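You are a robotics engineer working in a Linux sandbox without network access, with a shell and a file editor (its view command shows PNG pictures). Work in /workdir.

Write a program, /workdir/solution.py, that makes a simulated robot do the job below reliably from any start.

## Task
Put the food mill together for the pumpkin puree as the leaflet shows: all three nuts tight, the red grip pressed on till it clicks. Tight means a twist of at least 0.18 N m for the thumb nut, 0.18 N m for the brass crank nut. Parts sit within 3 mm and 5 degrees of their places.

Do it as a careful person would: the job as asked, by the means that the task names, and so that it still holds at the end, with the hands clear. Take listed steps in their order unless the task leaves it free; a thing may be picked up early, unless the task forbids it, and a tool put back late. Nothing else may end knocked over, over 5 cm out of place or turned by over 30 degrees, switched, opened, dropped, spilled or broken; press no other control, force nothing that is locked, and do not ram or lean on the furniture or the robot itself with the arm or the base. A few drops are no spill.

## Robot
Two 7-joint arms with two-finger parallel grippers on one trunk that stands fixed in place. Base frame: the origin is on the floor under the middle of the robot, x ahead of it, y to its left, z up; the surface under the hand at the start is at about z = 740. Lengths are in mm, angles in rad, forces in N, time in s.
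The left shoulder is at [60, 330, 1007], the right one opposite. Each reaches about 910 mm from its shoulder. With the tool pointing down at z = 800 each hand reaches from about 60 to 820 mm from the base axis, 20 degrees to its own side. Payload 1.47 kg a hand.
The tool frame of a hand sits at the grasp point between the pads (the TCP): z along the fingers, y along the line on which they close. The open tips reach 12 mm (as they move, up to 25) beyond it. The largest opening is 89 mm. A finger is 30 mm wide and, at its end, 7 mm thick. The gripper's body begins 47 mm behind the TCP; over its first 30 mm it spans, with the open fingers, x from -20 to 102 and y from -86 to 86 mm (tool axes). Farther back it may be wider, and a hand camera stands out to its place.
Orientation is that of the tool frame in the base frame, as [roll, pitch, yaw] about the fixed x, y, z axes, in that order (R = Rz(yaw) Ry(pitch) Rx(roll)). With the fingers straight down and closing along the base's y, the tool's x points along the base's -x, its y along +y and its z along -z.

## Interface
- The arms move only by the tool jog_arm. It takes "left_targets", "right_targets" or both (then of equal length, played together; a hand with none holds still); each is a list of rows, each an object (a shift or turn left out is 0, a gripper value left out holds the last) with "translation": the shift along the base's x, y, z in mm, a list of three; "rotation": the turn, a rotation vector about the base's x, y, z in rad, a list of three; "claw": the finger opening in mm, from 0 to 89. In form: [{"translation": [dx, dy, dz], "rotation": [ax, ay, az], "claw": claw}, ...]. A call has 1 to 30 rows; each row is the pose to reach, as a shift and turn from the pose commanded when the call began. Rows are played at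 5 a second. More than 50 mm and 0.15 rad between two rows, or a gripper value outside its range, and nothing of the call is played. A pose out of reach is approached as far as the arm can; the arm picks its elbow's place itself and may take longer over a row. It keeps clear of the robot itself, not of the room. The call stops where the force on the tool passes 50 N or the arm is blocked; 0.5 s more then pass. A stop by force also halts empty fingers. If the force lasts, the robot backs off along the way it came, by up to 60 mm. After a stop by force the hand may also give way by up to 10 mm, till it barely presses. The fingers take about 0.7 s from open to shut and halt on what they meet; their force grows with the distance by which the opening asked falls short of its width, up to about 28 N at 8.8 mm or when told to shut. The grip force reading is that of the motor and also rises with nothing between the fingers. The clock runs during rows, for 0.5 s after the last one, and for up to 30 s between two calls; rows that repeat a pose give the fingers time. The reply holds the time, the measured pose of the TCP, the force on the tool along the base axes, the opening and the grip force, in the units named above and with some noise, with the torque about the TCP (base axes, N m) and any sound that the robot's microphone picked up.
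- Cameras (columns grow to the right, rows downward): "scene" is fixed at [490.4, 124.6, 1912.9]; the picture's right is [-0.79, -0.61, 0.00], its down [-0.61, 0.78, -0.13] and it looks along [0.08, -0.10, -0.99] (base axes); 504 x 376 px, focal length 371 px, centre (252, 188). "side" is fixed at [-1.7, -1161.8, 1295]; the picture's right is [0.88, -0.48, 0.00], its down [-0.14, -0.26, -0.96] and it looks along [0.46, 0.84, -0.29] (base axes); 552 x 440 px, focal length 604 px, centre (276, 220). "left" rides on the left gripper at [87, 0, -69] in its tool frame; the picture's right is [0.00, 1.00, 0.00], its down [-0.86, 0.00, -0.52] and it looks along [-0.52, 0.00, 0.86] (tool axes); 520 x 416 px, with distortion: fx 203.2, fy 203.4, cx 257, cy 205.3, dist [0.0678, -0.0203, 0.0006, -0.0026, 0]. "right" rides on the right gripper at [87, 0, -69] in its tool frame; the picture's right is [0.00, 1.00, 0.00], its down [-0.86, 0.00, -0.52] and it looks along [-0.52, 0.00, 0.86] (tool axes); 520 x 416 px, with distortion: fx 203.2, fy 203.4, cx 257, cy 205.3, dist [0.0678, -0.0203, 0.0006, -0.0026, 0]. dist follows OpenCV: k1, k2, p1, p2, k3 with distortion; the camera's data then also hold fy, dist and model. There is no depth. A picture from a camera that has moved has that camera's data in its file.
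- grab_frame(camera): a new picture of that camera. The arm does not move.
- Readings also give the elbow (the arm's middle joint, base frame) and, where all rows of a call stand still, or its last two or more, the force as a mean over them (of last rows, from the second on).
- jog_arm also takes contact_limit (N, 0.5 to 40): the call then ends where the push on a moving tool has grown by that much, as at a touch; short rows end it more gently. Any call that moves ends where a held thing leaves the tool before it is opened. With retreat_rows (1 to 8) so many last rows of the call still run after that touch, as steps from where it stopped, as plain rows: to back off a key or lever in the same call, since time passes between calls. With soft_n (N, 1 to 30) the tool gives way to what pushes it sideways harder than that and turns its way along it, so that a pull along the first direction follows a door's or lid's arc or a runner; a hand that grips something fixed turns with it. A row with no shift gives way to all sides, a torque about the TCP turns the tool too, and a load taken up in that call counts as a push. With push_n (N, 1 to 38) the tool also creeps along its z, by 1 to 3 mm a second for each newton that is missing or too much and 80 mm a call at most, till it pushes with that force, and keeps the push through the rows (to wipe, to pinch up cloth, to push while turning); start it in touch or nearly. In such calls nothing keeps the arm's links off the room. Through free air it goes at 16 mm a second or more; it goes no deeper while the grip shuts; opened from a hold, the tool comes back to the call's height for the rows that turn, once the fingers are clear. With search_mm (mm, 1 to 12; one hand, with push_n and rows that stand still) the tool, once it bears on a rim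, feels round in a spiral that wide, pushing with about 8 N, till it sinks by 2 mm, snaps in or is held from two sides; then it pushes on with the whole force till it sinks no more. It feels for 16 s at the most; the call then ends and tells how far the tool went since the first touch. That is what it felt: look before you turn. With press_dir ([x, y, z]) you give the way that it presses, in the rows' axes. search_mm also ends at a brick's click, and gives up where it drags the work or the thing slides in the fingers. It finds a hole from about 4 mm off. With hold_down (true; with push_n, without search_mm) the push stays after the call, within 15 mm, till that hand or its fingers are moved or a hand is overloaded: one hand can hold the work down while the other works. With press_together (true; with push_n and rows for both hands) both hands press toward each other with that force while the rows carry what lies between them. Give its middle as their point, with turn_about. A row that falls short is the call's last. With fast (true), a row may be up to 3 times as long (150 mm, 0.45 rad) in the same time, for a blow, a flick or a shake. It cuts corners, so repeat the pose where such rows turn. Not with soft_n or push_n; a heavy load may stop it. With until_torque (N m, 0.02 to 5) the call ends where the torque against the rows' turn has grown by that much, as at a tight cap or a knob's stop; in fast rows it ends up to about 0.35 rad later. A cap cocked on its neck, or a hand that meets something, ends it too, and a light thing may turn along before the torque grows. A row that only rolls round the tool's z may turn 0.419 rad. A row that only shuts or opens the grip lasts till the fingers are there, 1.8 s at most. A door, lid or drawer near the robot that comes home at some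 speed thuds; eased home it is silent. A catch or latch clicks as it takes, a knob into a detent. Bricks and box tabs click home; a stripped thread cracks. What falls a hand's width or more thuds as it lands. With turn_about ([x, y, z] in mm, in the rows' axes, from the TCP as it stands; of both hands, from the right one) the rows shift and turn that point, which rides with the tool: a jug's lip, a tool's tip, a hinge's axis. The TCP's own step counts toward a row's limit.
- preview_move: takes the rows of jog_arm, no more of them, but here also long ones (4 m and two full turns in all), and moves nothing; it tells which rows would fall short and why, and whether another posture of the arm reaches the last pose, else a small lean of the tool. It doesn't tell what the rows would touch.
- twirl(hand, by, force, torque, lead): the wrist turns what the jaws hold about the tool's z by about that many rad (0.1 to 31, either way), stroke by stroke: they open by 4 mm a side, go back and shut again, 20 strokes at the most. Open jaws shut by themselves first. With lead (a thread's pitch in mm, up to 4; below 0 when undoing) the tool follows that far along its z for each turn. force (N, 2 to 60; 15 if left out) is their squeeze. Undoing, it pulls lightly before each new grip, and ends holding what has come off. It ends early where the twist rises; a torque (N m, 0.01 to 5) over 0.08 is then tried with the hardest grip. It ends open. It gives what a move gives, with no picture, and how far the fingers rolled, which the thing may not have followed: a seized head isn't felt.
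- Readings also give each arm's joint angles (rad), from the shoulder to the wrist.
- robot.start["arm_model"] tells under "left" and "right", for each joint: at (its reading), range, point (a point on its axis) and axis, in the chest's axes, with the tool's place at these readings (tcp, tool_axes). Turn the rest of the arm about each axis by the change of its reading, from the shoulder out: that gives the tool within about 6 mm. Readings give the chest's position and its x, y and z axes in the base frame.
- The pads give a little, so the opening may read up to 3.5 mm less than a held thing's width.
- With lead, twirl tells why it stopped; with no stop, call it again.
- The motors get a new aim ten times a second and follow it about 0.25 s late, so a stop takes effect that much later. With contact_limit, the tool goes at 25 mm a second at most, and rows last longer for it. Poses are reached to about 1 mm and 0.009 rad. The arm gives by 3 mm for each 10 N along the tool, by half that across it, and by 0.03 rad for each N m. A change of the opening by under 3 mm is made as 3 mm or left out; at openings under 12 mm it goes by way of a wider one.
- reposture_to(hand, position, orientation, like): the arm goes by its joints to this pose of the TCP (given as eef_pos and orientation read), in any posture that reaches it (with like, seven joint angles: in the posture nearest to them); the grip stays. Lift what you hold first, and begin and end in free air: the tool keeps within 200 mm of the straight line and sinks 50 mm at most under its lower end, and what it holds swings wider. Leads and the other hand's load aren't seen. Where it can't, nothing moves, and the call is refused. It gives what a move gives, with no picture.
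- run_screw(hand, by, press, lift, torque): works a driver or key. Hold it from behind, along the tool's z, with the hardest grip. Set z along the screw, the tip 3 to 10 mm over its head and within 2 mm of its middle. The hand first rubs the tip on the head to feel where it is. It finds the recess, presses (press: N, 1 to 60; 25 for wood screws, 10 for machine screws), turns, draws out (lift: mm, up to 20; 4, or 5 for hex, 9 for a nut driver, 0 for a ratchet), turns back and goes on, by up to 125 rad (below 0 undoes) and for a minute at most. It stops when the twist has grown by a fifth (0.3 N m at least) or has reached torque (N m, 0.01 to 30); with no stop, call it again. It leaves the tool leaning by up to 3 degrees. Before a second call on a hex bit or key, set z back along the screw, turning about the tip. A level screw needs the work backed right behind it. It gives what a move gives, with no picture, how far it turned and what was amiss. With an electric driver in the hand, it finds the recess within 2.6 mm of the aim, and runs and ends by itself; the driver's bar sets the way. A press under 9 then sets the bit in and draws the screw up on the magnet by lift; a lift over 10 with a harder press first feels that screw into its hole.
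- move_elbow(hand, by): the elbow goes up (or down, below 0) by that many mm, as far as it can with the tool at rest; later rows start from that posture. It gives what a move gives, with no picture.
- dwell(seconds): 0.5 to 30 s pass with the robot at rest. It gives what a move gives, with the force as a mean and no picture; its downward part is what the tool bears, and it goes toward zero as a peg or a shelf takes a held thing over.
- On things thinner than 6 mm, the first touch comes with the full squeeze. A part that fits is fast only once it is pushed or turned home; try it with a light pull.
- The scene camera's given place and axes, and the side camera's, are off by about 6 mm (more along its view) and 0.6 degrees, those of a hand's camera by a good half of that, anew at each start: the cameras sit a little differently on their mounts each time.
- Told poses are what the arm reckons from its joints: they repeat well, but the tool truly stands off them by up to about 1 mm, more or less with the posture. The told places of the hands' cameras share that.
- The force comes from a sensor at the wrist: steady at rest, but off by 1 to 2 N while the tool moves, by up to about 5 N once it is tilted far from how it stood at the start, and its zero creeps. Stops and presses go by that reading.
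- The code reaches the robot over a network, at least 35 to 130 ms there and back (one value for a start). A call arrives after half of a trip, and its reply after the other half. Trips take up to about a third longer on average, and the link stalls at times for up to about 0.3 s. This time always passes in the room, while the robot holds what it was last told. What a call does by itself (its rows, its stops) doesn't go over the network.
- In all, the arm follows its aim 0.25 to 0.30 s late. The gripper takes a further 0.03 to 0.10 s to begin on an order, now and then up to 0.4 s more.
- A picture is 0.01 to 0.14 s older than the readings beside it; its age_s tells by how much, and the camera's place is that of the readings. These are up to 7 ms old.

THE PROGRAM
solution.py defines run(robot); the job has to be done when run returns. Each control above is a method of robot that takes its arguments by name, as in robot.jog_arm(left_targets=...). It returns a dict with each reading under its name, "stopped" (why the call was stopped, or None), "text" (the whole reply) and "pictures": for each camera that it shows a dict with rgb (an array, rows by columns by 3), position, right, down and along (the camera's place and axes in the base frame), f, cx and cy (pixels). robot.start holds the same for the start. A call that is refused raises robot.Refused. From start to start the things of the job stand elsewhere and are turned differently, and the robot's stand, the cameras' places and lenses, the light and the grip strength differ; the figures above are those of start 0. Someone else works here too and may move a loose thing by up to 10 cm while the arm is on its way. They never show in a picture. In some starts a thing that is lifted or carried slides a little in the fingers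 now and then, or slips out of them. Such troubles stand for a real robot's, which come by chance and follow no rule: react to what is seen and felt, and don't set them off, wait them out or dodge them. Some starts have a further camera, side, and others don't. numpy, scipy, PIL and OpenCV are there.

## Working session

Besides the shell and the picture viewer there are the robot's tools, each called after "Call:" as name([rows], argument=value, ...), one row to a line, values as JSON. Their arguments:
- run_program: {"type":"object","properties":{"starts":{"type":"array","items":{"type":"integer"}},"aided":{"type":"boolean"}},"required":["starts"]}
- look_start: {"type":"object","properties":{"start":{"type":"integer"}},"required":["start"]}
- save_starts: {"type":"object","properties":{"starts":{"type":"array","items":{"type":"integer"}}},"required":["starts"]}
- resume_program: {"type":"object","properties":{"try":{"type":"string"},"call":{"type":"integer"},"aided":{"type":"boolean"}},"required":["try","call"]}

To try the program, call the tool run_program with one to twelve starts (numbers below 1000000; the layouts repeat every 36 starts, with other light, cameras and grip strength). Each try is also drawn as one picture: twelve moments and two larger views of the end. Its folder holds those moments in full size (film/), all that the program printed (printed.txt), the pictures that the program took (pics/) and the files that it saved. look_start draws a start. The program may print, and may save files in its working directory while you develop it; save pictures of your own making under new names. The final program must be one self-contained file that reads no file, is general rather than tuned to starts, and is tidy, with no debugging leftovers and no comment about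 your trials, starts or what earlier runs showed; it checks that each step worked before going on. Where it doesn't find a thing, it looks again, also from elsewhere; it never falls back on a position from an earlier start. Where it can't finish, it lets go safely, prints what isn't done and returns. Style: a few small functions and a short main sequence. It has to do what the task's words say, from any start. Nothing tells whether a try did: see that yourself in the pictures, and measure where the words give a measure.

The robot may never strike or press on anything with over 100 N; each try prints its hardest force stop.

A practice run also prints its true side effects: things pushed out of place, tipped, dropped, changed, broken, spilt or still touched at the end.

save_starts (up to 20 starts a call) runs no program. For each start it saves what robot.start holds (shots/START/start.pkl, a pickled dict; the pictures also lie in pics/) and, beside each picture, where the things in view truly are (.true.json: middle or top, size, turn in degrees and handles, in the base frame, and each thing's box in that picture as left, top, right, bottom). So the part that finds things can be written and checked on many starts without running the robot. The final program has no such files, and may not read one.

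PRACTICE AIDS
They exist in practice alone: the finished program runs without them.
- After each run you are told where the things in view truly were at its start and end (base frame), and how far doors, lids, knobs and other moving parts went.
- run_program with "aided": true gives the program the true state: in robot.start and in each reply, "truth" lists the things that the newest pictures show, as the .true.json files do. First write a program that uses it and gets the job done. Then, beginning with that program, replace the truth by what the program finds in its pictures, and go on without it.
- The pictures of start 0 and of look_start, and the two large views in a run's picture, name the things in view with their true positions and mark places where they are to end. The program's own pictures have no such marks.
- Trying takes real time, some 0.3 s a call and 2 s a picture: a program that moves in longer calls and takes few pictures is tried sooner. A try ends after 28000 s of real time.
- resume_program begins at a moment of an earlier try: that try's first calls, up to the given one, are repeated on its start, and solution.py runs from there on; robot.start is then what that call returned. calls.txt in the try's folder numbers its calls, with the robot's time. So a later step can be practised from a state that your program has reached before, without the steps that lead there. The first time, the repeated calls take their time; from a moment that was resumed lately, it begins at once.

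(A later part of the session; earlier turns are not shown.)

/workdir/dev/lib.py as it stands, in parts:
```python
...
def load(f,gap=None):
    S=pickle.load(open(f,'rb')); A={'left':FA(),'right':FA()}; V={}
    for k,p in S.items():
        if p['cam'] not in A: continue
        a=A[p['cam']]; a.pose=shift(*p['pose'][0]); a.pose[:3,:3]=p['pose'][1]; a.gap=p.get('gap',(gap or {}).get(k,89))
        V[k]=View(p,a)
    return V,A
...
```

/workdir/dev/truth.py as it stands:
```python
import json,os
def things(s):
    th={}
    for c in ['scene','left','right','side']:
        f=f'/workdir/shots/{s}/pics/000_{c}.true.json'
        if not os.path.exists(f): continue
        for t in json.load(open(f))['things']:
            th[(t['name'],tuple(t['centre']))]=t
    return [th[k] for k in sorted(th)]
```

View /workdir/start0/pics/000_scene.png

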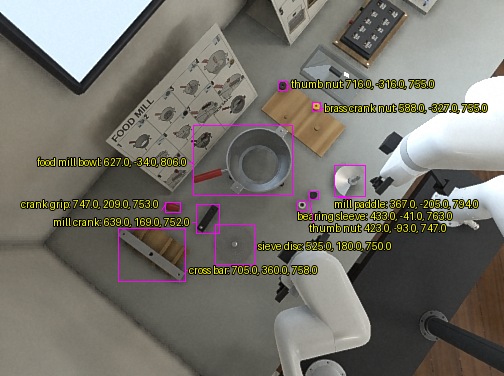

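View /workdir/start0/pics/000_side.png

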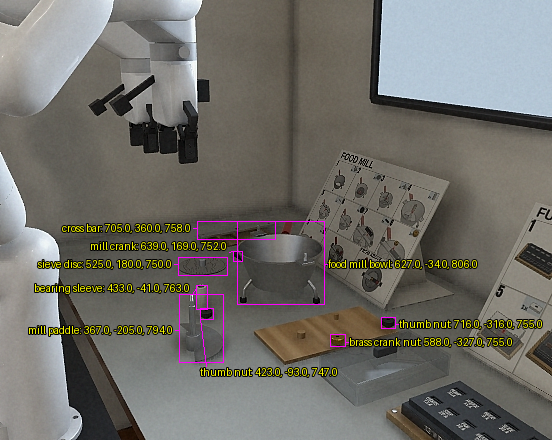

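```bash
cd /workdir; cat dev/ex1.py | head -120; python3 - <<'E'
import pickle,sys
sys.path.insert(0,'dev')
s=pickle.load(open('shots/0/start.pkl','rb'))
print(s.keys()); print(s['arm_model'])
from truth import things
for t in things(0): print({k:v for k,v in t.items() if k!='box'})
E
```

```text
BX,BY=615.5,-60.0
def pick(b,h,p,yaw,op,cl=0,up=980):
    b.move(h,[*b.cmd[h][0][:2],up]); b.move(h,[p[0],p[1],up],ori(yaw),claw=op)
    b.move(h,[p[0],p[1],p[2]+40]); b.move(h,p,contact_limit=8); b.grip(h,cl)
    b.move(h,[p[0],p[1],up])
def put(b,h,p,yaw,name,above=30,up=980,lim=5):
    b.move(h,[p[0],p[1],up],ori(yaw)); b.move(h,[p[0],p[1],p[2]+above],hold=2); b.shot(h,name+'_a')
    b.move(h,[p[0],p[1],p[2]-3],contact_limit=lim,step=3); log('   expected z',p[2]); b.call('dwell',h,seconds=.5); b.shot(h,name+'_b')
def free(b,h,op,name):
    b.grip(h,op); b.move(h,[*b.cmd[h][0][:2],980],hold=1); o=b.shot(h,name+'_c')
    log(name,[(t['name'],t['centre'],t['yaw'],t['tilt']) for t in o['truth'] if abs(t['centre'][0]-BX)<60 and abs(t['centre'][1]-BY)<120])
def park(b,h): b.move(h,[380,330 if h=='left' else -330,1000],ori(-1.2 if h=='left' else 1.2))
dict_keys(['stopped', 'text', 'time', 'left_eef_pos', 'left_orientation', 'left_wrist_force', 'left_torque', 'left_finger_gap', 'left_grasp_force', 'left_joint angles', 'left_elbow', 'right_eef_pos', 'right_orientation', 'right_wrist_force', 'right_torque', 'right_finger_gap', 'right_grasp_force', 'right_joint angles', 'right_elbow', 'chest position', 'chest axes', 'pictures', 'arm_model'])
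{'left': {'at': [0.90862, -0.3365, -0.2522, 2.06036, -0.08395, 1.40831, -2.45795], 'range': [[-3.05433, 3.05433], [-2.02458, 2.05949], [-3.05433, 3.05433], [-0.05236, 3.15905], [-3.05433, 3.05433], [-1.65806, 3.10669], [-3.05433, 3.05433]], 'point': [[60.0, 330.0, 0.0], [60.0, 330.0, 0.0], [0.5, 406.3, 276.6], [40.4, 376.5, 293.4], [316.2, 160.2, 314.2], [316.2, 160.2, 314.2], [375.1, 112.2, 217.2]], 'axis': [[0.0, 0.0, -1.0], [0.7887, 0.6148, 0.0], [0.203, -0.2604, -0.9439], [0.6189, 0.7811, -0.0824], [-0.7651, 0.6233, 0.1616], [0.6316, 0.7753, 0.0003], [-0.0003, -0.0002, 1.0]], 'slides': [False, False, False, False, False, False, False], 'tcp': [375.2, 112.2, 67.4], 'tool_axes': [[-1.0, 0.0, -0.0003], [0.0, 1.0, 0.0002], [0.0003, 0.0002, -1.0]]}, 'right': {'at': [1.09607, -0.57509, -0.42726, 2.10312, -0.22742, 1.57184, -2.41013], 'range': [[-3.05433, 3.05433], [-2.02458, 2.05949], [-3.05433, 3.05433], [-0.05236, 3.15905], [-3.05433, 3.05433], [-1.65806, 3.10669], [-3.05433, 3.05433]], 'point': [[60.0, -330.0, 0.0], [60.0, -330.0, 0.0], [-12.8, -471.8, 245.9], [24.8, -446.0, 271.9], [291.5, -230.4, 347.6], [291.5, -230.4, 347.6], [348.0, -179.7, 250.5]], 'axis': [[0.0, 0.0, 1.0], [-0.8894, 0.4571, 0.0], [-0.2486, -0.4838, 0.8391], [-0.6505, 0.7252, 0.2254], [0.7445, 0.6676, 0.0006], [-0.6676, 0.7445, -0.0001], [-0.0003, -0.0004, -1.0]], 'slides': [False, False, False, False, False, False, False], 'tcp': [348.0, -179.8, 100.7], 'tool_axes': [[-1.0, 0.0004, 0.0003], [0.0004, 1.0, -0.0004], [-0.0003, -0.0004, -1.0]]}}
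{'name': 'bearing sleeve', 'centre': [433.0, -41.0, 763.0], 'size': [22.0, 22.0, 47.0], 'yaw': 40.0, 'tilt': 0, 'foot_top_z': [740.0, 787.0]}
{'name': 'brass crank nut', 'centre': [588.0, -327.0, 755.0], 'size': [26.0, 26.0, 15.0], 'yaw': -39.0, 'tilt': 0, 'foot_top_z': [748.0, 763.0]}
{'name': 'crank grip', 'centre': [747.0, 209.0, 753.0], 'size': [28.0, 28.0, 42.0], 'yaw': -154.0, 'tilt': 83, 'foot_top_z': [737.0, 770.0]}
{'name': 'cross bar', 'centre': [705.0, 360.0, 758.0], 'size': [238.0, 28.0, 6.0], 'yaw': 3.0, 'tilt': 0, 'foot_top_z': [755.0, 761.0]}
{'name': 'food mill bowl', 'centre': [627.0, -34.0, 806.0], 'size': [289.0, 224.0, 132.0], 'yaw': -90.0, 'tilt': 0, 'foot_top_z': [740.0, 872.0]}
{'name': 'mill crank', 'centre': [639.0, 169.0, 752.0], 'size': [91.0, 24.0, 25.0], 'yaw': 95.0, 'tilt': 0, 'foot_top_z': [740.0, 765.0]}
{'name': 'mill paddle', 'centre': [367.0, -205.0, 794.0], 'size': [110.0, 78.0, 108.0], 'yaw': -109.0, 'tilt': 0, 'foot_top_z': [740.0, 848.0]}
{'name': 'sieve disc', 'centre': [525.0, 180.0, 750.0], 'size': [121.0, 121.0, 21.0], 'yaw': -105.0, 'tilt': 0, 'foot_top_z': [740.0, 761.0]}
{'name': 'thumb nut', 'centre': [423.0, -93.0, 747.0], 'size': [26.0, 26.0, 15.0], 'yaw': -55.0, 'tilt': 0, 'foot_top_z': [740.0, 755.0]}
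{'name': 'thumb nut', 'centre': [716.0, -316.0, 755.0], 'size': [26.0, 26.0, 15.0], 'yaw': -76.0, 'tilt': 0, 'foot_top_z': [748.0, 763.0]}
```

```bash
cd /workdir; python3 - <<'E'
import sys,pickle
sys.path.insert(0,'dev')
from truth import things
ab={'bearing sleeve':'sl','brass crank nut':'br','crank grip':'gr','cross bar':'bar','food mill bowl':'BOWL','mill crank':'cr','mill paddle':'pd','sieve disc':'di','thumb nut':'tn'}
for s in range(36):
    st=pickle.load(open(f'shots/{s}/start.pkl','rb'))
    print(s,' '.join('%s(%d,%d%s%s)'%(ab.get(t['name'],t['name']),*t['centre'][:2],',y%d'%t['yaw'] if ab.get(t['name']) in('BOWL','bar') else '',',t%d'%t['tilt'] if t['tilt']>2 else '') for t in things(s) if t['name'] in ab))
E
```

```text
0 sl(433,-41) br(588,-327) gr(747,209,t83) bar(705,360,y3) BOWL(627,-34,y-90) cr(639,169) pd(367,-205) di(525,180) tn(423,-93) tn(716,-316)
1 sl(747,-172,t90) br(848,-342) gr(469,247,t83) bar(701,353,y-12) BOWL(677,-35,y-90) cr(646,314) pd(625,-275) di(474,80) tn(475,-218) tn(725,-337)
2 sl(759,-210,t90) br(863,-291) gr(643,248,t82) bar(597,385,y6) BOWL(627,16,y-90) cr(711,282) pd(631,-243) di(538,213) tn(454,38) tn(483,-236)
3 sl(668,-161) br(805,-267) gr(709,281,t83) bar(605,411,y-1) BOWL(614,55,y-91) cr(690,482) pd(560,-228) di(545,255) tn(548,-141) tn(782,-203)
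4 sl(611,-269) br(599,-156,t90) gr(709,199,t82) bar(585,376,y14) BOWL(627,15,y-90) cr(654,295,t4) pd(500,-263) di(438,127) tn(599,-211) tn(877,-241)
5 sl(849,-202) br(494,87) gr(604,528,t83) bar(680,418,y-8) BOWL(677,66,y-90) cr(781,293) pd(686,-142) di(490,223) tn(545,-111,t31) tn(808,-277)
6 sl(490,-320) br(485,-93) gr(650,389,t83) bar(615,325,y0) BOWL(644,-46,y-91) cr(688,166) pd(597,-307) di(423,37) tn(668,-309) tn(817,-312)
7 sl(419,-236) br(765,-439) gr(615,116,t83) bar(552,313,y32) BOWL(627,-88,y-91) cr(661,279,t15) pd(565,-340) di(437,29) tn(445,-166) tn(879,-390)
8 sl(492,-226) br(686,-222) gr(623,155,t83) bar(623,356,y11) BOWL(627,-35,y-90) cr(677,298,t10) pd(505,-294) di(438,109) tn(567,-364) tn(762,-320)
9 sl(484,-27) br(394,-127) gr(771,279,t83) bar(709,444,y-14) BOWL(677,65,y-90) cr(614,406,t17) pd(873,-242) di(544,259) tn(492,-81) tn(696,-176)
10 sl(489,44) br(787,-370,t90) gr(646,413,t83) bar(678,325,y-1) BOWL(677,-34,y-90) cr(631,276) pd(621,-267) di(641,168) tn(525,-62) tn(550,-303)
11 sl(394,-130) br(698,-313) gr(421,215,t83) bar(680,336,y-24) BOWL(628,-38,y-89) cr(734,211) pd(584,-306) di(545,155) tn(469,-174) tn(801,-340)
12 sl(527,79) br(447,-145) gr(696,256,t83) bar(659,454,y-28) BOWL(677,66,y-90) cr(595,431) pd(625,-175) di(491,230) tn(446,-7) tn(649,-259)
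13 sl(584,-269) br(894,-245) gr(463,139,t83) bar(726,412,y-2) BOWL(627,14,y-90) cr(526,419) pd(470,-242) di(663,227) tn(705,-199) tn(792,-250)
14 sl(903,-149) br(631,-63) gr(748,344,t83) bar(715,475,y0) BOWL(727,115,y-90) cr(667,540) pd(557,-166,t18) di(642,321) tn(547,86) tn(760,-162)
15 sl(615,-189) br(476,-110) gr(432,-34,t83) bar(635,373,y0) BOWL(627,15,y-90) cr(681,429) pd(510,-196,t12) di(549,210) tn(754,-303) tn(869,-261)
16 sl(424,-142) br(879,-341) gr(602,130,t83) bar(599,300,y-18) BOWL(637,-91,y-87) cr(689,168) pd(575,-356) di(456,12) tn(463,-277,t24) tn(689,-351)
17 sl(739,-344) br(358,-188) gr(701,252,t83) bar(615,375,y0) BOWL(629,9,y-89) cr(682,449) pd(575,-225) di(531,215) tn(476,-28) tn(786,-280)
18 sl(374,52) br(507,-183) gr(613,290,t83) bar(584,459,y3) BOWL(627,66,y-90) cr(578,396,t11) pd(629,-197) di(500,267) tn(428,-6) tn(727,-191)
19 sl(444,65) br(763,-178) gr(493,95,t83) bar(583,488,y16) BOWL(677,116,y-90) cr(733,342) pd(627,-146) di(579,310) tn(528,-109) tn(897,-135)
20 sl(800,-450) br(655,-337) gr(742,104,t83) bar(597,274,y2) BOWL(677,-85,y-90) cr(636,369) pd(545,-371) di(501,13) tn(643,-268) tn(713,-344)
21 sl(601,-385) br(671,-292) gr(456,242,t83) bar(671,271,y-7) BOWL(628,-94,y-90) cr(603,365) pd(377,-272) di(571,108) tn(474,-113) tn(623,-338)
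22 sl(728,-255) br(880,-256) gr(635,298,t83) bar(681,452,y-19) BOWL(649,60,y-88) cr(621,419) pd(461,-186) di(468,240) tn(562,-219) tn(682,-174)
23 sl(464,-249) br(813,-270) gr(674,455,t83) bar(613,366,y3) BOWL(627,15,y-90) cr(631,320) pd(533,-234) di(453,170) tn(460,-68) tn(645,-279)
24 sl(679,-255) br(652,-160) gr(509,80,t83) bar(684,459,y-6) BOWL(668,52,y-89) cr(745,254) pd(526,-190,t11) di(476,215) tn(790,-282) tn(850,-246)
25 sl(505,-335) br(506,-255) gr(646,180,t83) bar(780,351,y18) BOWL(677,-35,y-90) cr(740,279) pd(586,-298) di(506,82) tn(500,-143) tn(663,-224,t17)
26 sl(754,-181) br(698,-224) gr(672,212,t83) bar(665,375,y0) BOWL(677,15,y-90) cr(683,437) pd(541,-249) di(511,151) tn(535,-50) tn(896,-331)
27 sl(421,-49) br(588,-253) gr(715,232,t83) bar(546,380,y-1) BOWL(627,16,y-90) cr(577,447) pd(441,-244) di(529,222) tn(701,-257) tn(781,-231)
28 sl(584,-232) br(806,-350) gr(725,229,t83) bar(572,367,y2) BOWL(619,-47,y-91) cr(528,316) pd(529,-319) di(576,194) tn(672,-288) tn(672,-236)
29 sl(506,-303) br(811,-403) gr(443,-100,t83) bar(625,295,y17) BOWL(610,-96,y-88) cr(730,250) pd(575,-325) di(547,116) tn(368,-197) tn(669,-408)
30 sl(874,-324) br(737,-286) gr(666,438,t83) bar(634,337,y8) BOWL(677,-35,y-90) cr(755,250) pd(534,-275) di(502,60) tn(490,-62) tn(716,-222,t52)
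31 sl(651,-229) br(494,-68) gr(652,207) bar(599,373,y1) BOWL(644,1,y-89) cr(631,455) pd(395,-252) di(463,203) tn(600,-309) tn(732,-203)
32 sl(414,-50) br(669,-269,t15) gr(652,151,t83) bar(664,364,y-38) BOWL(627,-35,y-90) cr(673,251,t6) pd(389,-296) di(456,98) tn(434,-372,t44) tn(825,-325)
33 sl(714,-308) br(643,-307) gr(782,260,t83) bar(606,369,y-1) BOWL(627,11,y-88) cr(587,447) pd(539,-250) di(439,145) tn(705,-178) tn(783,-317)
34 sl(512,-316,t90) br(605,-359) gr(732,167,t83) bar(654,323,y-1) BOWL(677,-35,y-90) cr(735,371) pd(423,-38) di(596,167) tn(620,-218) tn(799,-258,t37)
35 sl(406,-174) br(822,-283) gr(692,22,t83) bar(563,409,y-9) BOWL(469,-3,y7) cr(462,374,t13) pd(454,-266,t18) di(607,237) tn(655,-253) tn(717,-34)
```

```bash
cd /workdir; for r in 009 010 011 012 013; do echo == $r; wc -l runs/${r}_start36/log.txt; done; tail -n 40 runs/013_start36/log.txt | cut -c1-330
```

```text
== 009
38 runs/009_start36/log.txt
== 010
110 runs/010_start36/log.txt
== 011
60 runs/011_start36/log.txt
== 012
36 runs/012_start36/log.txt
== 013
28 runs/013_start36/log.txt
a0 [('sieve dis', 784.0, -104.0, 0), ('mill padd', 830.0, -89.0, 1), ('mill cran', 874.0, -89.0, 2), ('brass cra', 887.0, -39.0, 1)] -0.02 28.9
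jog_arm right w6 t 400.8 [614.8 -58.9 907.5] rpy [-179.8   -0.2   28.9] F [-2.1, -2.4, 5.7] T [0.0, 0.05, -0.01] gap 23.9 25.7 
push5 [('sieve dis', 783.0, -104.0, 0), ('mill padd', 830.0, -90.0, 1), ('mill cran', 874.0, -90.0, 2), ('brass cra', 887.0, -39.0, 1)] -0.01 28.9
jog_arm right w14 t 402.6 [615.  -59.1 907.3] rpy [-179.9   -0.2  -22.6] F [-1.7, -2.1, 4.5] T [0.0, -0.04, 0.02] gap 23.9 25.7 
rolled [('sieve dis', 783.0, -104.0, 0), ('mill padd', 830.0, -94.0, 0), ('mill cran', 874.0, -90.0, 2), ('brass cra', 886.0, -91.0, 0)] 0.02 -22.6
jog_arm right w21 t 404.3 [615.1 -59.2 907.1] rpy [-179.9   -0.1  -22.6] F [-3.7, -3.0, 10.1] T [-0.08, 0.1, 0.0] gap 23.9 25.2 
push10 [('sieve dis', 783.0, -104.0, 0), ('mill padd', 830.0, -94.0, 0), ('mill cran', 874.0, -90.0, 2), ('brass cra', 886.0, -91.0, 0)] 0.0 -22.6
jog_arm right w29 t 406.2 [615.1 -59.3 906.9] rpy [-179.9   -0.2  -74.5] F [-4.5, -3.3, 9.9] T [-0.07, 0.09, 0.02] gap 23.9 25.8 
rolled [('sieve dis', 783.0, -104.0, 0), ('mill padd', 830.0, -94.0, 0), ('mill cran', 874.0, -90.0, 2), ('brass cra', 886.0, -143.0, 0)] 0.02 -74.5
jog_arm right w35 t 407.9 [615.2 -59.2 906.8] rpy [-179.7   -0.2  -74.5] F [-9.6, -5.6, 19.8] T [-0.12, 0.12, 0.0] gap 23.9 25.3 
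push20 [('sieve dis', 783.0, -104.0, 0), ('mill padd', 830.0, -94.0, 0), ('mill cran', 874.0, -90.0, 2), ('brass cra', 886.0, -142.0, 0)] 0.0 -74.5
jog_arm right w42 t 409.8 [614.9 -59.3 906.7] rpy [-179.7    0.1 -125.6] F [-9.7, -5.3, 18.8] T [-0.03, 0.07, 0.02] gap 23.9 25.5 
rolled [('sieve dis', 784.0, -104.0, 0), ('mill padd', 830.0, -94.0, 0), ('mill cran', 874.0, -90.0, 2), ('brass cra', 886.0, 167.0, 0)] 0.02 -125.6
jog_arm right w46 t 411.7 [615.  -59.1 906.5] rpy [-179.6    0.  -125.6] F [-0.6, -0.4, -0.2] T [0.07, -0.1, 0.0] gap 37.9 0.1 
open [('sieve dis', 784.0, -104.0, 0), ('mill padd', 830.0, -94.0, 0), ('mill cran', 874.0, -90.0, 2), ('brass cra', 886.0, 166.0, 0)] 0.0 -125.6
jog_arm right w53 t 415.1 [614.1 -58.6 892.9] rpy [-179.9   -0.1  160.7] F [-0.6, -0.2, -0.4] T [0.07, -0.15, -0.01] gap 37.9 0.1 
jog_arm right w56 t 416.6 [614.3 -58.9 893.3] rpy [-179.9   -0.1  160.6] F [-0.1, -1.2, 0.6] T [0.05, -0.19, 0.0] gap 23.9 25.8 
shut [('sieve dis', 783.0, -104.0, 0), ('mill padd', 830.0, 154.0, 0), ('mill cran', 875.0, 161.0, 0), ('brass cra', 886.0, 52.0, 0)] 0.0 160.6
jog_arm right w61 t 418.2 [615.1 -59.  893.4] rpy [-179.9   -0.1  160.7] F [-4.8, -4.0, 12.0] T [-0.02, 0.04, 0.01] gap 23.9 25.6 
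jog_arm right w77 t 421.8 [615.2 -58.7 893.4] rpy [-179.7    0.  -125.8] F [-3.6, -1.6, 10.9] T [0.06, -0.08, 0.06] gap 23.9 26.1 
long [('sieve dis', 783.0, -104.0, 0), ('mill padd', 830.0, -116.0, 0), ('mill cran', 875.0, -126.0, 0), ('brass cra', 886.0, 123.0, 0)] 0.06 -125.8
jog_arm right w82 t 423.7 [615.  -58.7 893.5] rpy [-179.7    0.  -125.9] F [-1.0, -0.3, 0.0] T [0.05, -0.15, -0.01] gap 38.4 0.0 
open [('sieve dis', 784.0, -104.0, 0), ('mill padd', 830.0, -116.0, 0), ('mill cran', 873.0, -118.0, 7), ('brass cra', 886.0, 123.0, 0)] -0.01 -125.9
jog_arm right w92 t 427.2 [614.5 -59.  885.9] rpy [-180.     0.   160.7] F [0.0, 0.1, 1.4] T [0.12, -0.19, -0.02] gap 38.4 0.7 
jog_arm right w96 t 428.4 [614.8 -59.  886.8] rpy [-179.9   -0.1  160.6] F [-1.2, -0.9, 3.2] T [0.08, -0.14, 0.01] gap 25.6 25.7 
shut [('sieve dis', 783.0, -104.0, 0), ('mill padd', 830.0, 154.0, 0), ('mill cran', 874.0, 160.0, 3), ('brass cra', 886.0, 28.0, 0)] 0.01 160.6
jog_arm right w113 t 432.1 [614.9 -59.1 887. ] rpy [-179.8    0.1 -125.8] F [-4.1, -1.6, 12.0] T [0.06, -0.15, 0.08] gap 25.6 25.7 
long soft [('sieve dis', 783.0, -104.0, 0), ('mill padd', 830.0, -115.0, 0), ('mill cran', 876.0, -124.0, 1), ('brass cra', 886.0, 101.0, 0)] 0.08 -125.8
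```

```bash
cd /workdir; ls runs/010_start36 | head -30; grep -h -i "search\|sank\|torque\|twirl" runs/0{08,09,10,11,12}_start36/log.txt | cut -c1-420 | head -40; grep -h "search_mm\|until_torque" runs/0{08,09,10,11,12,13}_start36/calls.txt | cut -c1-260 | sort -u | head -20
```

```text
calls.txt
end.png
film
film.png
hold_a.png
hold_b.png
log.txt
pics
printed.txt
s0.png
s12.png
s3.png
s6.png
s9.png
shots.pkl
side.png
solution.py
tight.png
jog_arm left t 108.2 [616.4 -28.9 887.9] rpy [180.   -0.8 -89.9] F [-0.3, 0.0, -0.8] T [0.01, -0.03, 0.0] gap 28.0 26.0 ['the left tool went since the first touch: [0.4, 1.6, -9.6]', 'stopped in row 3 (left hand): it sank and bears again, or is held from two sides; the commanded pose is now the measured one']
twirl right t 185.1 [614.6  46.  892.4] rpy [ 179.9    0.9 -111.2] F [-0.5, -0.2, -0.1] T [0.04, -0.07, 0.0] gap 38.4 0.0 ['fingers rolled: 14.992', 'strokes: 6']
dict_keys(['stopped', 'text', 'time', 'left_eef_pos', 'left_orientation', 'left_wrist_force', 'left_mean force', 'left_torque', 'left_finger_gap', 'left_grasp_force', 'left_joint angles', 'left_elbow', 'right_eef_pos', 'right_orientation', 'right_wrist_force', 'right_mean force', 'right_torque', 'right_finger_gap', 'right_grasp_force', 'right_joint angles', 'right_elbow', 'chest position', 'chest axes', 'fingers roll
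twirl right t 245.6 [613.8  47.1 890.4] rpy [-179.4    0.7  -70.8] F [-0.4, -0.5, -0.1] T [0.09, -0.07, 0.0] gap 38.8 0.1 ['fingers rolled: 14.992', 'strokes: 6']
twirl right t 292.5 [614.2  47.8 889.7] rpy [-179.7   -0.3   35.6] F [-0.7, -0.6, -0.2] T [0.09, -0.12, -0.01] gap 37.2 0.2 ['fingers rolled: 8.447', 'strokes: 5', 'stopped: the twist at the wrist rose to the torque asked for']
twirl right t 333.8 [ 615.1 -166.2  898.2] rpy [180.    0.1   8.4] F [-0.5, -0.2, 0.6] T [0.07, -0.1, -0.01] gap 0.0 19.0 ['heard: thud', 'fingers rolled: 3.491', 'strokes: 2', 'stopped: the grip shut on nothing']
twirl right t 336.2 [ 615.3 -166.1  898.2] rpy [180.    0.    8.4] F [-0.5, -0.3, -0.4] T [0.05, -0.09, -0.02] gap 0.0 18.8 ['fingers rolled: 0.0', 'strokes: 0', 'stopped: the jaws are shut, and hold nothing']
twirl right t 338.5 [ 615.3 -166.1  898.2] rpy [180.    0.    8.4] F [-0.5, -0.3, -0.4] T [0.05, -0.08, -0.01] gap 0.0 18.3 ['fingers rolled: 0.0', 'strokes: 0', 'stopped: the jaws are shut, and hold nothing']
twirl right t 438.5 [614.7 -59.8 907. ] rpy [-179.9    0.6 -119. ] F [-0.9, -0.3, -0.1] T [0.05, -0.15, -0.01] gap 36.4 0.1 ['fingers rolled: 12.008', 'strokes: 5']
twirl right t 487.1 [613.8 -59.  907.4] rpy [-179.1   -0.1  -86.5] F [-1.0, -0.2, 0.0] T [0.03, -0.17, 0.0] gap 36.4 0.0 ['fingers rolled: 12.008', 'strokes: 5']
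twirl right t 536.0 [613.9 -59.9 907.2] rpy [-179.5   -1.   -54.9] F [-1.0, -0.4, 0.1] T [0.07, -0.17, -0.02] gap 37.2 0.0 ['fingers rolled: 12.008', 'strokes: 5']
twirl left w512 t 589.3 [614.7 -58.9 902. ] rpy [179.9  -0.1 105.6] F [-0.5, -0.1, 0.0] T [0.01, -0.05, 0.01] gap 38.4 0.2 ['fingers rolled: 0.192', 'strokes: 2', 'stopped: the twist at the wrist rose to the torque asked for']
```

```bash
cd /workdir; python3 - <<'E'
import sys,pickle
sys.path.insert(0,'dev')
from truth import things
print({min(t['foot_top_z'][0] for t in things(s) if t['name']=='food mill bowl') for s in range(40)})
print({tuple(pickle.load(open(f'shots/{s}/start.pkl','rb'))['chest position']) for s in range(40)})
for s in (1,7,14,30):
    S=pickle.load(open(f'runs/014_start{s}/shots.pkl','rb'))
    print(s,{(t['name'],*t['centre'],*t['size'],t['yaw']) for p in S.values() for t in p['truth'] if t['name'] not in [x['name'] for x in things(0)]})
E
```

```text
{740.0}
{(0.1, 0.1, 1007.1), (-0.1, 0.1, 1007.0), (0.2, -0.0, 1006.7), (-0.0, -0.1, 1007.0), (-0.2, 0.1, 1006.9), (0.1, -0.2, 1006.9), (0.0, -0.1, 1007.1), (-0.1, 0.2, 1007.0), (-0.1, -0.1, 1007.0), (-0.1, -0.1, 1007.1), (0.1, -0.1, 1007.0), (-0.1, -0.1, 1007.2), (0.0, -0.0, 1007.0), (-0.0, -0.3, 1007.0), (-0.0, -0.1, 1006.9), (-0.0, -0.0, 1007.2), (0.1, 0.2, 1006.8), (0.1, 0.2, 1006.9), (0.2, -0.0, 1007.0), (-0.0, 0.3, 1006.9), (0.0, 0.0, 1006.9), (-0.1, -0.0, 1007.0), (-0.0, 0.1, 1007.1), (0.2, -0.0, 1007.1), (-0.0, 0.0, 1006.6), (-0.0, -0.2, 1007.2), (0.1, 0.1, 1007.0), (0.1, -0.2, 1007.0), (-0.1, 0.0, 1006.9)}
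1 {('clear panel cover', 655.0, -445.0, 768.0, 196.0, 110.0, 56.0, 0.0), ('leaflet', 920.0, 30.0, 873.0, 420.0, 193.0, 265.0, -92.0), ('ribbed rest', 696.0, 329.0, 747.0, 100.0, 180.0, 15.0, -102.0), ('leaflet', 929.0, -660.0, 873.0, 420.0, 193.0, 265.0, -90.0), ('mill parts board', 665.0, -275.0, 750.0, 130.0, 250.0, 20.0, -90.0)}
7 {('mill parts board', 622.0, -323.0, 750.0, 130.0, 250.0, 20.0, -92.0), ('leaflet', 869.0, -131.0, 873.0, 420.0, 193.0, 265.0, -89.0), ('clear panel cover', 605.0, -495.0, 768.0, 196.0, 110.0, 56.0, 0.0), ('ribbed rest', 566.0, 292.0, 747.0, 100.0, 180.0, 15.0, -58.0)}
14 {('leaflet', 979.0, -510.0, 873.0, 420.0, 193.0, 265.0, -90.0), ('ribbed rest', 715.0, 450.0, 747.0, 100.0, 180.0, 15.0, -90.0), ('mill parts board', 715.0, -125.0, 750.0, 130.0, 250.0, 20.0, -90.0), ('leaflet', 970.0, 137.0, 873.0, 420.0, 193.0, 265.0, -88.0), ('clear panel cover', 705.0, -295.0, 768.0, 196.0, 110.0, 56.0, 0.0)}
30 {('mill parts board', 628.0, -286.0, 750.0, 130.0, 250.0, 20.0, -96.0), ('clear panel cover', 655.0, -445.0, 768.0, 196.0, 110.0, 56.0, 0.0), ('leaflet', 913.0, -51.0, 873.0, 420.0, 193.0, 265.0, -88.0), ('ribbed rest', 637.0, 312.0, 747.0, 100.0, 180.0, 15.0, -82.0)}
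```

```bash
cd /workdir; sed -n '/^def run/,$p' runs/009_start36/solution.py; sed -n '/^def run/,$p' runs/012_start36/solution.py;  sed -n '/^def run/,$p' runs/013_start36/solution.py; tail -n 32 runs/011_start36/log.txt | cut -c1-300
```

```text
def run(robot):
    b=B(robot); park(b,'right')
    h='left'
    a=np.radians(95); u=np.array([np.cos(a),np.sin(a)]); c=np.array([642.7,138])+33*u
    pick(b,h,[*c,742+24.7],a-np.pi,45,up=950)
    a=np.radians(-89); u=np.array([np.cos(a),np.sin(a)]); c=np.array([BX,BY])+33*u
    b.move(h,[600,0,950],ori(-1.5))
    b.move(h,[*c,950],ori(1.0))
    put(b,h,[*c,864+2+24.7],a+np.pi,'cra',above=35,up=950); seat(b,h,864+2+24.7)
    free(b,h,40,'cra'); park(b,h)
    h='right'
    pick(b,h,[589.7,-327.6,751+24.7],0.5,45,up=960)
    put(b,h,[BX,BY,874+3+24.7],0.5,'bra',above=30,up=960); seat(b,h,880+3+24.7)
    for k in range(3):
        o=b.call('twirl',h,hand=h,by=12,force=20,torque=0.25,lead=1.0)
        b.cmd[h]=b.pose(h)
        log([(t['name'],t['centre'],t['yaw']) for t in b.shot(h,'bra_t%d'%k)['truth'] if t['centre'][2]>800])
    free(b,h,45,'bra')
def run(robot):
    b=B(robot); h='left'
    def t(n): b.st['truth']=b.shot(h,'x')['truth']; tr(b,h,n)
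    t('a0')
    for k in range(3): roll(b,h,.1,.13); t('back')
    for k in range(3): roll(b,h,-.15,.13); t('fwd')
    b.grip(h,38); b.move(h,[BX,BY,901.5]); roll(b,h,2.0,.4); b.grip(h,0)
    roll(b,h,-2.9,.3); t('tight'); b.grip(h,38); roll(b,h,2.0,.4); b.grip(h,0); roll(b,h,-.8,.13); t('tight')
    for k in range(5): roll(b,h,.08,.13); t('back')
    b.grip(h,38); t('open')
def run(robot):
    b=B(robot); h='right'
    def t(n): log(n,[(t['name'][:9],t['centre'][2],t['yaw'],t['tilt']) for t in b.shot(h,'x')['truth'] if t['name'] in('mill paddle','mill crank','brass crank nut','sieve disc')],b.st[h+'_torque'][2],round(np.degrees(b.st[h+'_orientation'][2]),1))
    t('a0')
    for f in (5,10,20):
        b.move(h,hold=3,push_n=f); t('push%d'%f); roll(b,h,-.9,.2,push_n=f); t('rolled')
    b.grip(h,38); t('open'); roll(b,h,5,.4); b.grip(h,0); t('shut')
    b.move(h,hold=3,push_n=12); roll(b,h,-5,.4,push_n=12); t('long')
    b.grip(h,38); t('open'); roll(b,h,5,.4); b.grip(h,0); t('shut')
    roll(b,h,-5,.4,push_n=12,soft_n=3); t('long soft')
jog_arm right w536 t 597.4 [ 607.8 -137.1  896.2] rpy [179.5 -78.1  60.2] F [-0.5, -0.4, 0.0] T [0.1, -0.16, -0.32] gap 7.6 26.4 
jog_arm right w538 t 598.6 [ 607.3 -136.9  895.9] rpy [179.6 -78.1  60.2] F [-1.6, -0.1, -0.6] T [0.09, -0.13, -0.22] gap 29.5 0.1 
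jog_arm right w539 t 599.6 [ 567.7 -204.1  912.6] rpy [179.5 -78.1  60.1] F [-1.8, 0.0, -0.6] T [0.09, -0.12, -0.24] gap 29.5 0.0 
jog_arm right w542 t 602.5 [ 380.1 -330.7  999.1] rpy [179.9   0.1  68.5] F [-1.6, 0.0, 0.1] T [0.0, -0.25, -0.03] gap 29.5 0.1 
t5 [('food mill', [625.0, -33.0, 806.0], -89.0, 0), ('mill padd', [628.0, -61.0, 830.0], -98.0, 1), ('mill cran', [614.0, -92.0, 875.0], -90.0, 1), ('brass cra', [614.0, -59.0, 881.0], 129.0, 1)]
jog_arm left w545 t 603.8 [559.5  59.8 900.5] rpy [-180.    -0.2   28.6] F [-0.3, 0.2, 0.1] T [-0.03, -0.02, 0.01] gap 38.4 0.1 
jog_arm left w547 t 605.7 [755.7 213.  900.5] rpy [179.8   0.   25.9] F [-0.3, -0.3, 0.5] T [0.03, -0.05, 0.01] gap 50.4 0.1 
jog_arm left w548 t 606.9 [755.8 212.7 808. ] rpy [-180.     0.    25.9] F [-0.2, 0.2, 0.3] T [-0.03, -0.01, 0.0] gap 50.4 0.1 
jog_arm left w550 t 609.1 [754.9 212.8 766.8] rpy [-180.     0.    25.9] F [-0.4, 0.0, -0.2] T [0.01, -0.06, 0.01] gap 50.4 0.2 
jog_arm left w552 t 610.5 [754.9 212.8 767.1] rpy [-180.     0.    25.9] F [-0.4, 0.0, 0.0] T [0.01, -0.05, 0.01] gap 27.6 26.1 
jog_arm left w555 t 612.5 [755.  212.7 898.1] rpy [-180.     0.    25.9] F [-0.4, 0.0, -0.3] T [0.01, -0.04, 0.0] gap 27.6 26.1 
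jog_arm left w558 t 614.6 [600.  149.6 998.2] rpy [-180.    -0.1   25.9] F [-0.3, 0.0, 0.0] T [0.0, -0.03, 0.0] gap 27.6 26.1 
jog_arm left w563 t 618.0 [ 559.7 -100.4  978.7] rpy [-179.4  -82.9   -0.6] F [0.3, -0.7, -0.6] T [0.0, -0.03, 0.13] gap 27.6 25.7 
{'name': 'crank grip', 'centre': [572.0, -101.0, 968.0], 'size': [28.0, 28.0, 42.0], 'yaw': -168.0, 'tilt': 1, 'foot_top_z': [947.0, 989.0]} {'name': 'mill crank', 'centre': [614.0, -92.0, 875.0], 'size': [91.0, 24.0, 25.0], 'yaw': -90.0, 'tilt': 1, 'foot_top_z': [862.0, 888.0]}
jog_arm left w567 t 620.1 [ 600.9 -125.2  945.8] rpy [-179.6  -82.9   -0.4] F [-0.5, -0.4, -0.1] T [-0.01, 0.02, 0.09] gap 27.6 26.3 
jog_arm left w569 t 621.1 [ 601.3 -124.5  925.9] rpy [-179.5  -82.9   -0.4] F [-0.5, -0.2, -0.6] T [0.0, -0.04, 0.05] gap 27.6 25.9 
jog_arm left w575 t 623.4 [ 601.5 -124.7  906.3] rpy [-179.6  -82.9   -0.4] F [-0.4, -0.4, -0.2] T [0.0, 0.01, 0.07] gap 27.6 25.9 
g3 [('food mill', [625.0, -33.0, 806.0], -89.0, 0), ('mill padd', [628.0, -61.0, 830.0], -99.0, 1), ('mill cran', [614.0, -92.0, 875.0], -90.0, 1), ('brass cra', [614.0, -59.0, 881.0], 129.0, 1), ('crank gri', [614.0, -125.0, 896.0], -168.0, 1)]
jog_arm left w580 t 624.7 [ 601.5 -124.5  905.4] rpy [-179.6  -82.9   -0.4] F [-0.3, -0.4, 0.2] T [0.0, 0.02, 0.07] gap 27.6 25.9 
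jog_arm left w583 t 625.8 [ 601.5 -125.3  904.8] rpy [-179.9  -83.    -0.1] F [-0.4, -1.0, 1.8] T [0.0, -0.02, 0.05] gap 27.6 25.0 
jog_arm left w585 t 626.8 [ 601.1 -125.8  904.6] rpy [179.5 -83.1   0.4] F [-0.2, -1.7, 3.5] T [0.0, -0.04, 0.04] gap 27.6 25.9 
jog_arm left w588 t 627.8 [ 601.2 -125.8  904.5] rpy [178.8 -83.2   1.1] F [-0.3, -2.2, 4.6] T [0.0, -0.03, 0.04] gap 27.6 26.4 
jog_arm left w591 t 628.8 [ 601.2 -126.4  903.9] rpy [178.6 -83.2   1.4] F [-0.6, -2.0, 5.7] T [0.01, -0.05, 0.06] gap 27.6 26.0 
jog_arm left w594 t 629.8 [ 601.9 -126.6  903.8] rpy [178.2 -83.3   1.8] F [-0.5, -1.9, 6.8] T [0.0, -0.04, 0.02] gap 27.6 25.7 
jog_arm left w597 t 630.9 [ 601.6 -126.7  903.4] rpy [177.6 -83.4   2.3] F [-0.4, -2.1, 7.5] T [0.01, -0.11, 0.04] gap 27.6 26.0 
jog_arm left w600 t 631.9 [ 601.7 -126.6  903.3] rpy [176.9 -83.5   3. ] F [-1.2, -2.1, 9.1] T [0.0, -0.11, 0.04] gap 27.6 25.9 
jog_arm left w604 t 632.9 [ 601.8 -126.8  902.8] rpy [176.6 -83.6   3.3] F [-1.6, -1.8, 10.3] T [0.0, -0.1, 0.04] gap 27.6 25.9 
jog_arm left w607 t 633.9 [ 601.9 -126.8  902.7] rpy [176.4 -83.7   3.6] F [-1.2, -1.3, 11.3] T [0.01, -0.11, 0.06] gap 27.6 25.7 
g4 [('food mill', [625.0, -33.0, 806.0], -89.0, 0), ('mill padd', [628.0, -61.0, 831.0], -98.0, 3), ('mill cran', [614.0, -94.0, 874.0], -90.0, 3), ('brass cra', [614.0, -61.0, 881.0], 129.0, 3), ('crank gri', [614.0, -127.0, 892.0], -168.0, 1)]
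jog_arm left w614 t 636.7 [ 602.1 -126.5  903.7] rpy [176.6 -83.7   3.5] F [-0.5, -0.5, 0.0] T [0.0, 0.02, 0.09] gap 50.4 0.0 
jog_arm left w616 t 637.8 [ 541.4 -124.1  913.6] rpy [180.  -82.9   0. ] F [0.1, 0.0, -0.1] T [-0.01, 0.01, 0.03] gap 50.4 0.0 
g5 [('food mill', [625.0, -33.0, 806.0], -89.0, 0), ('mill padd', [628.0, -60.0, 830.0], -98.0, 2), ('mill cran', [614.0, -92.0, 875.0], -90.0, 2), ('brass cra', [614.0, -60.0, 881.0], 129.0, 2), ('crank gri', [615.0, -126.0, 894.0], -169.0, 2)]
```

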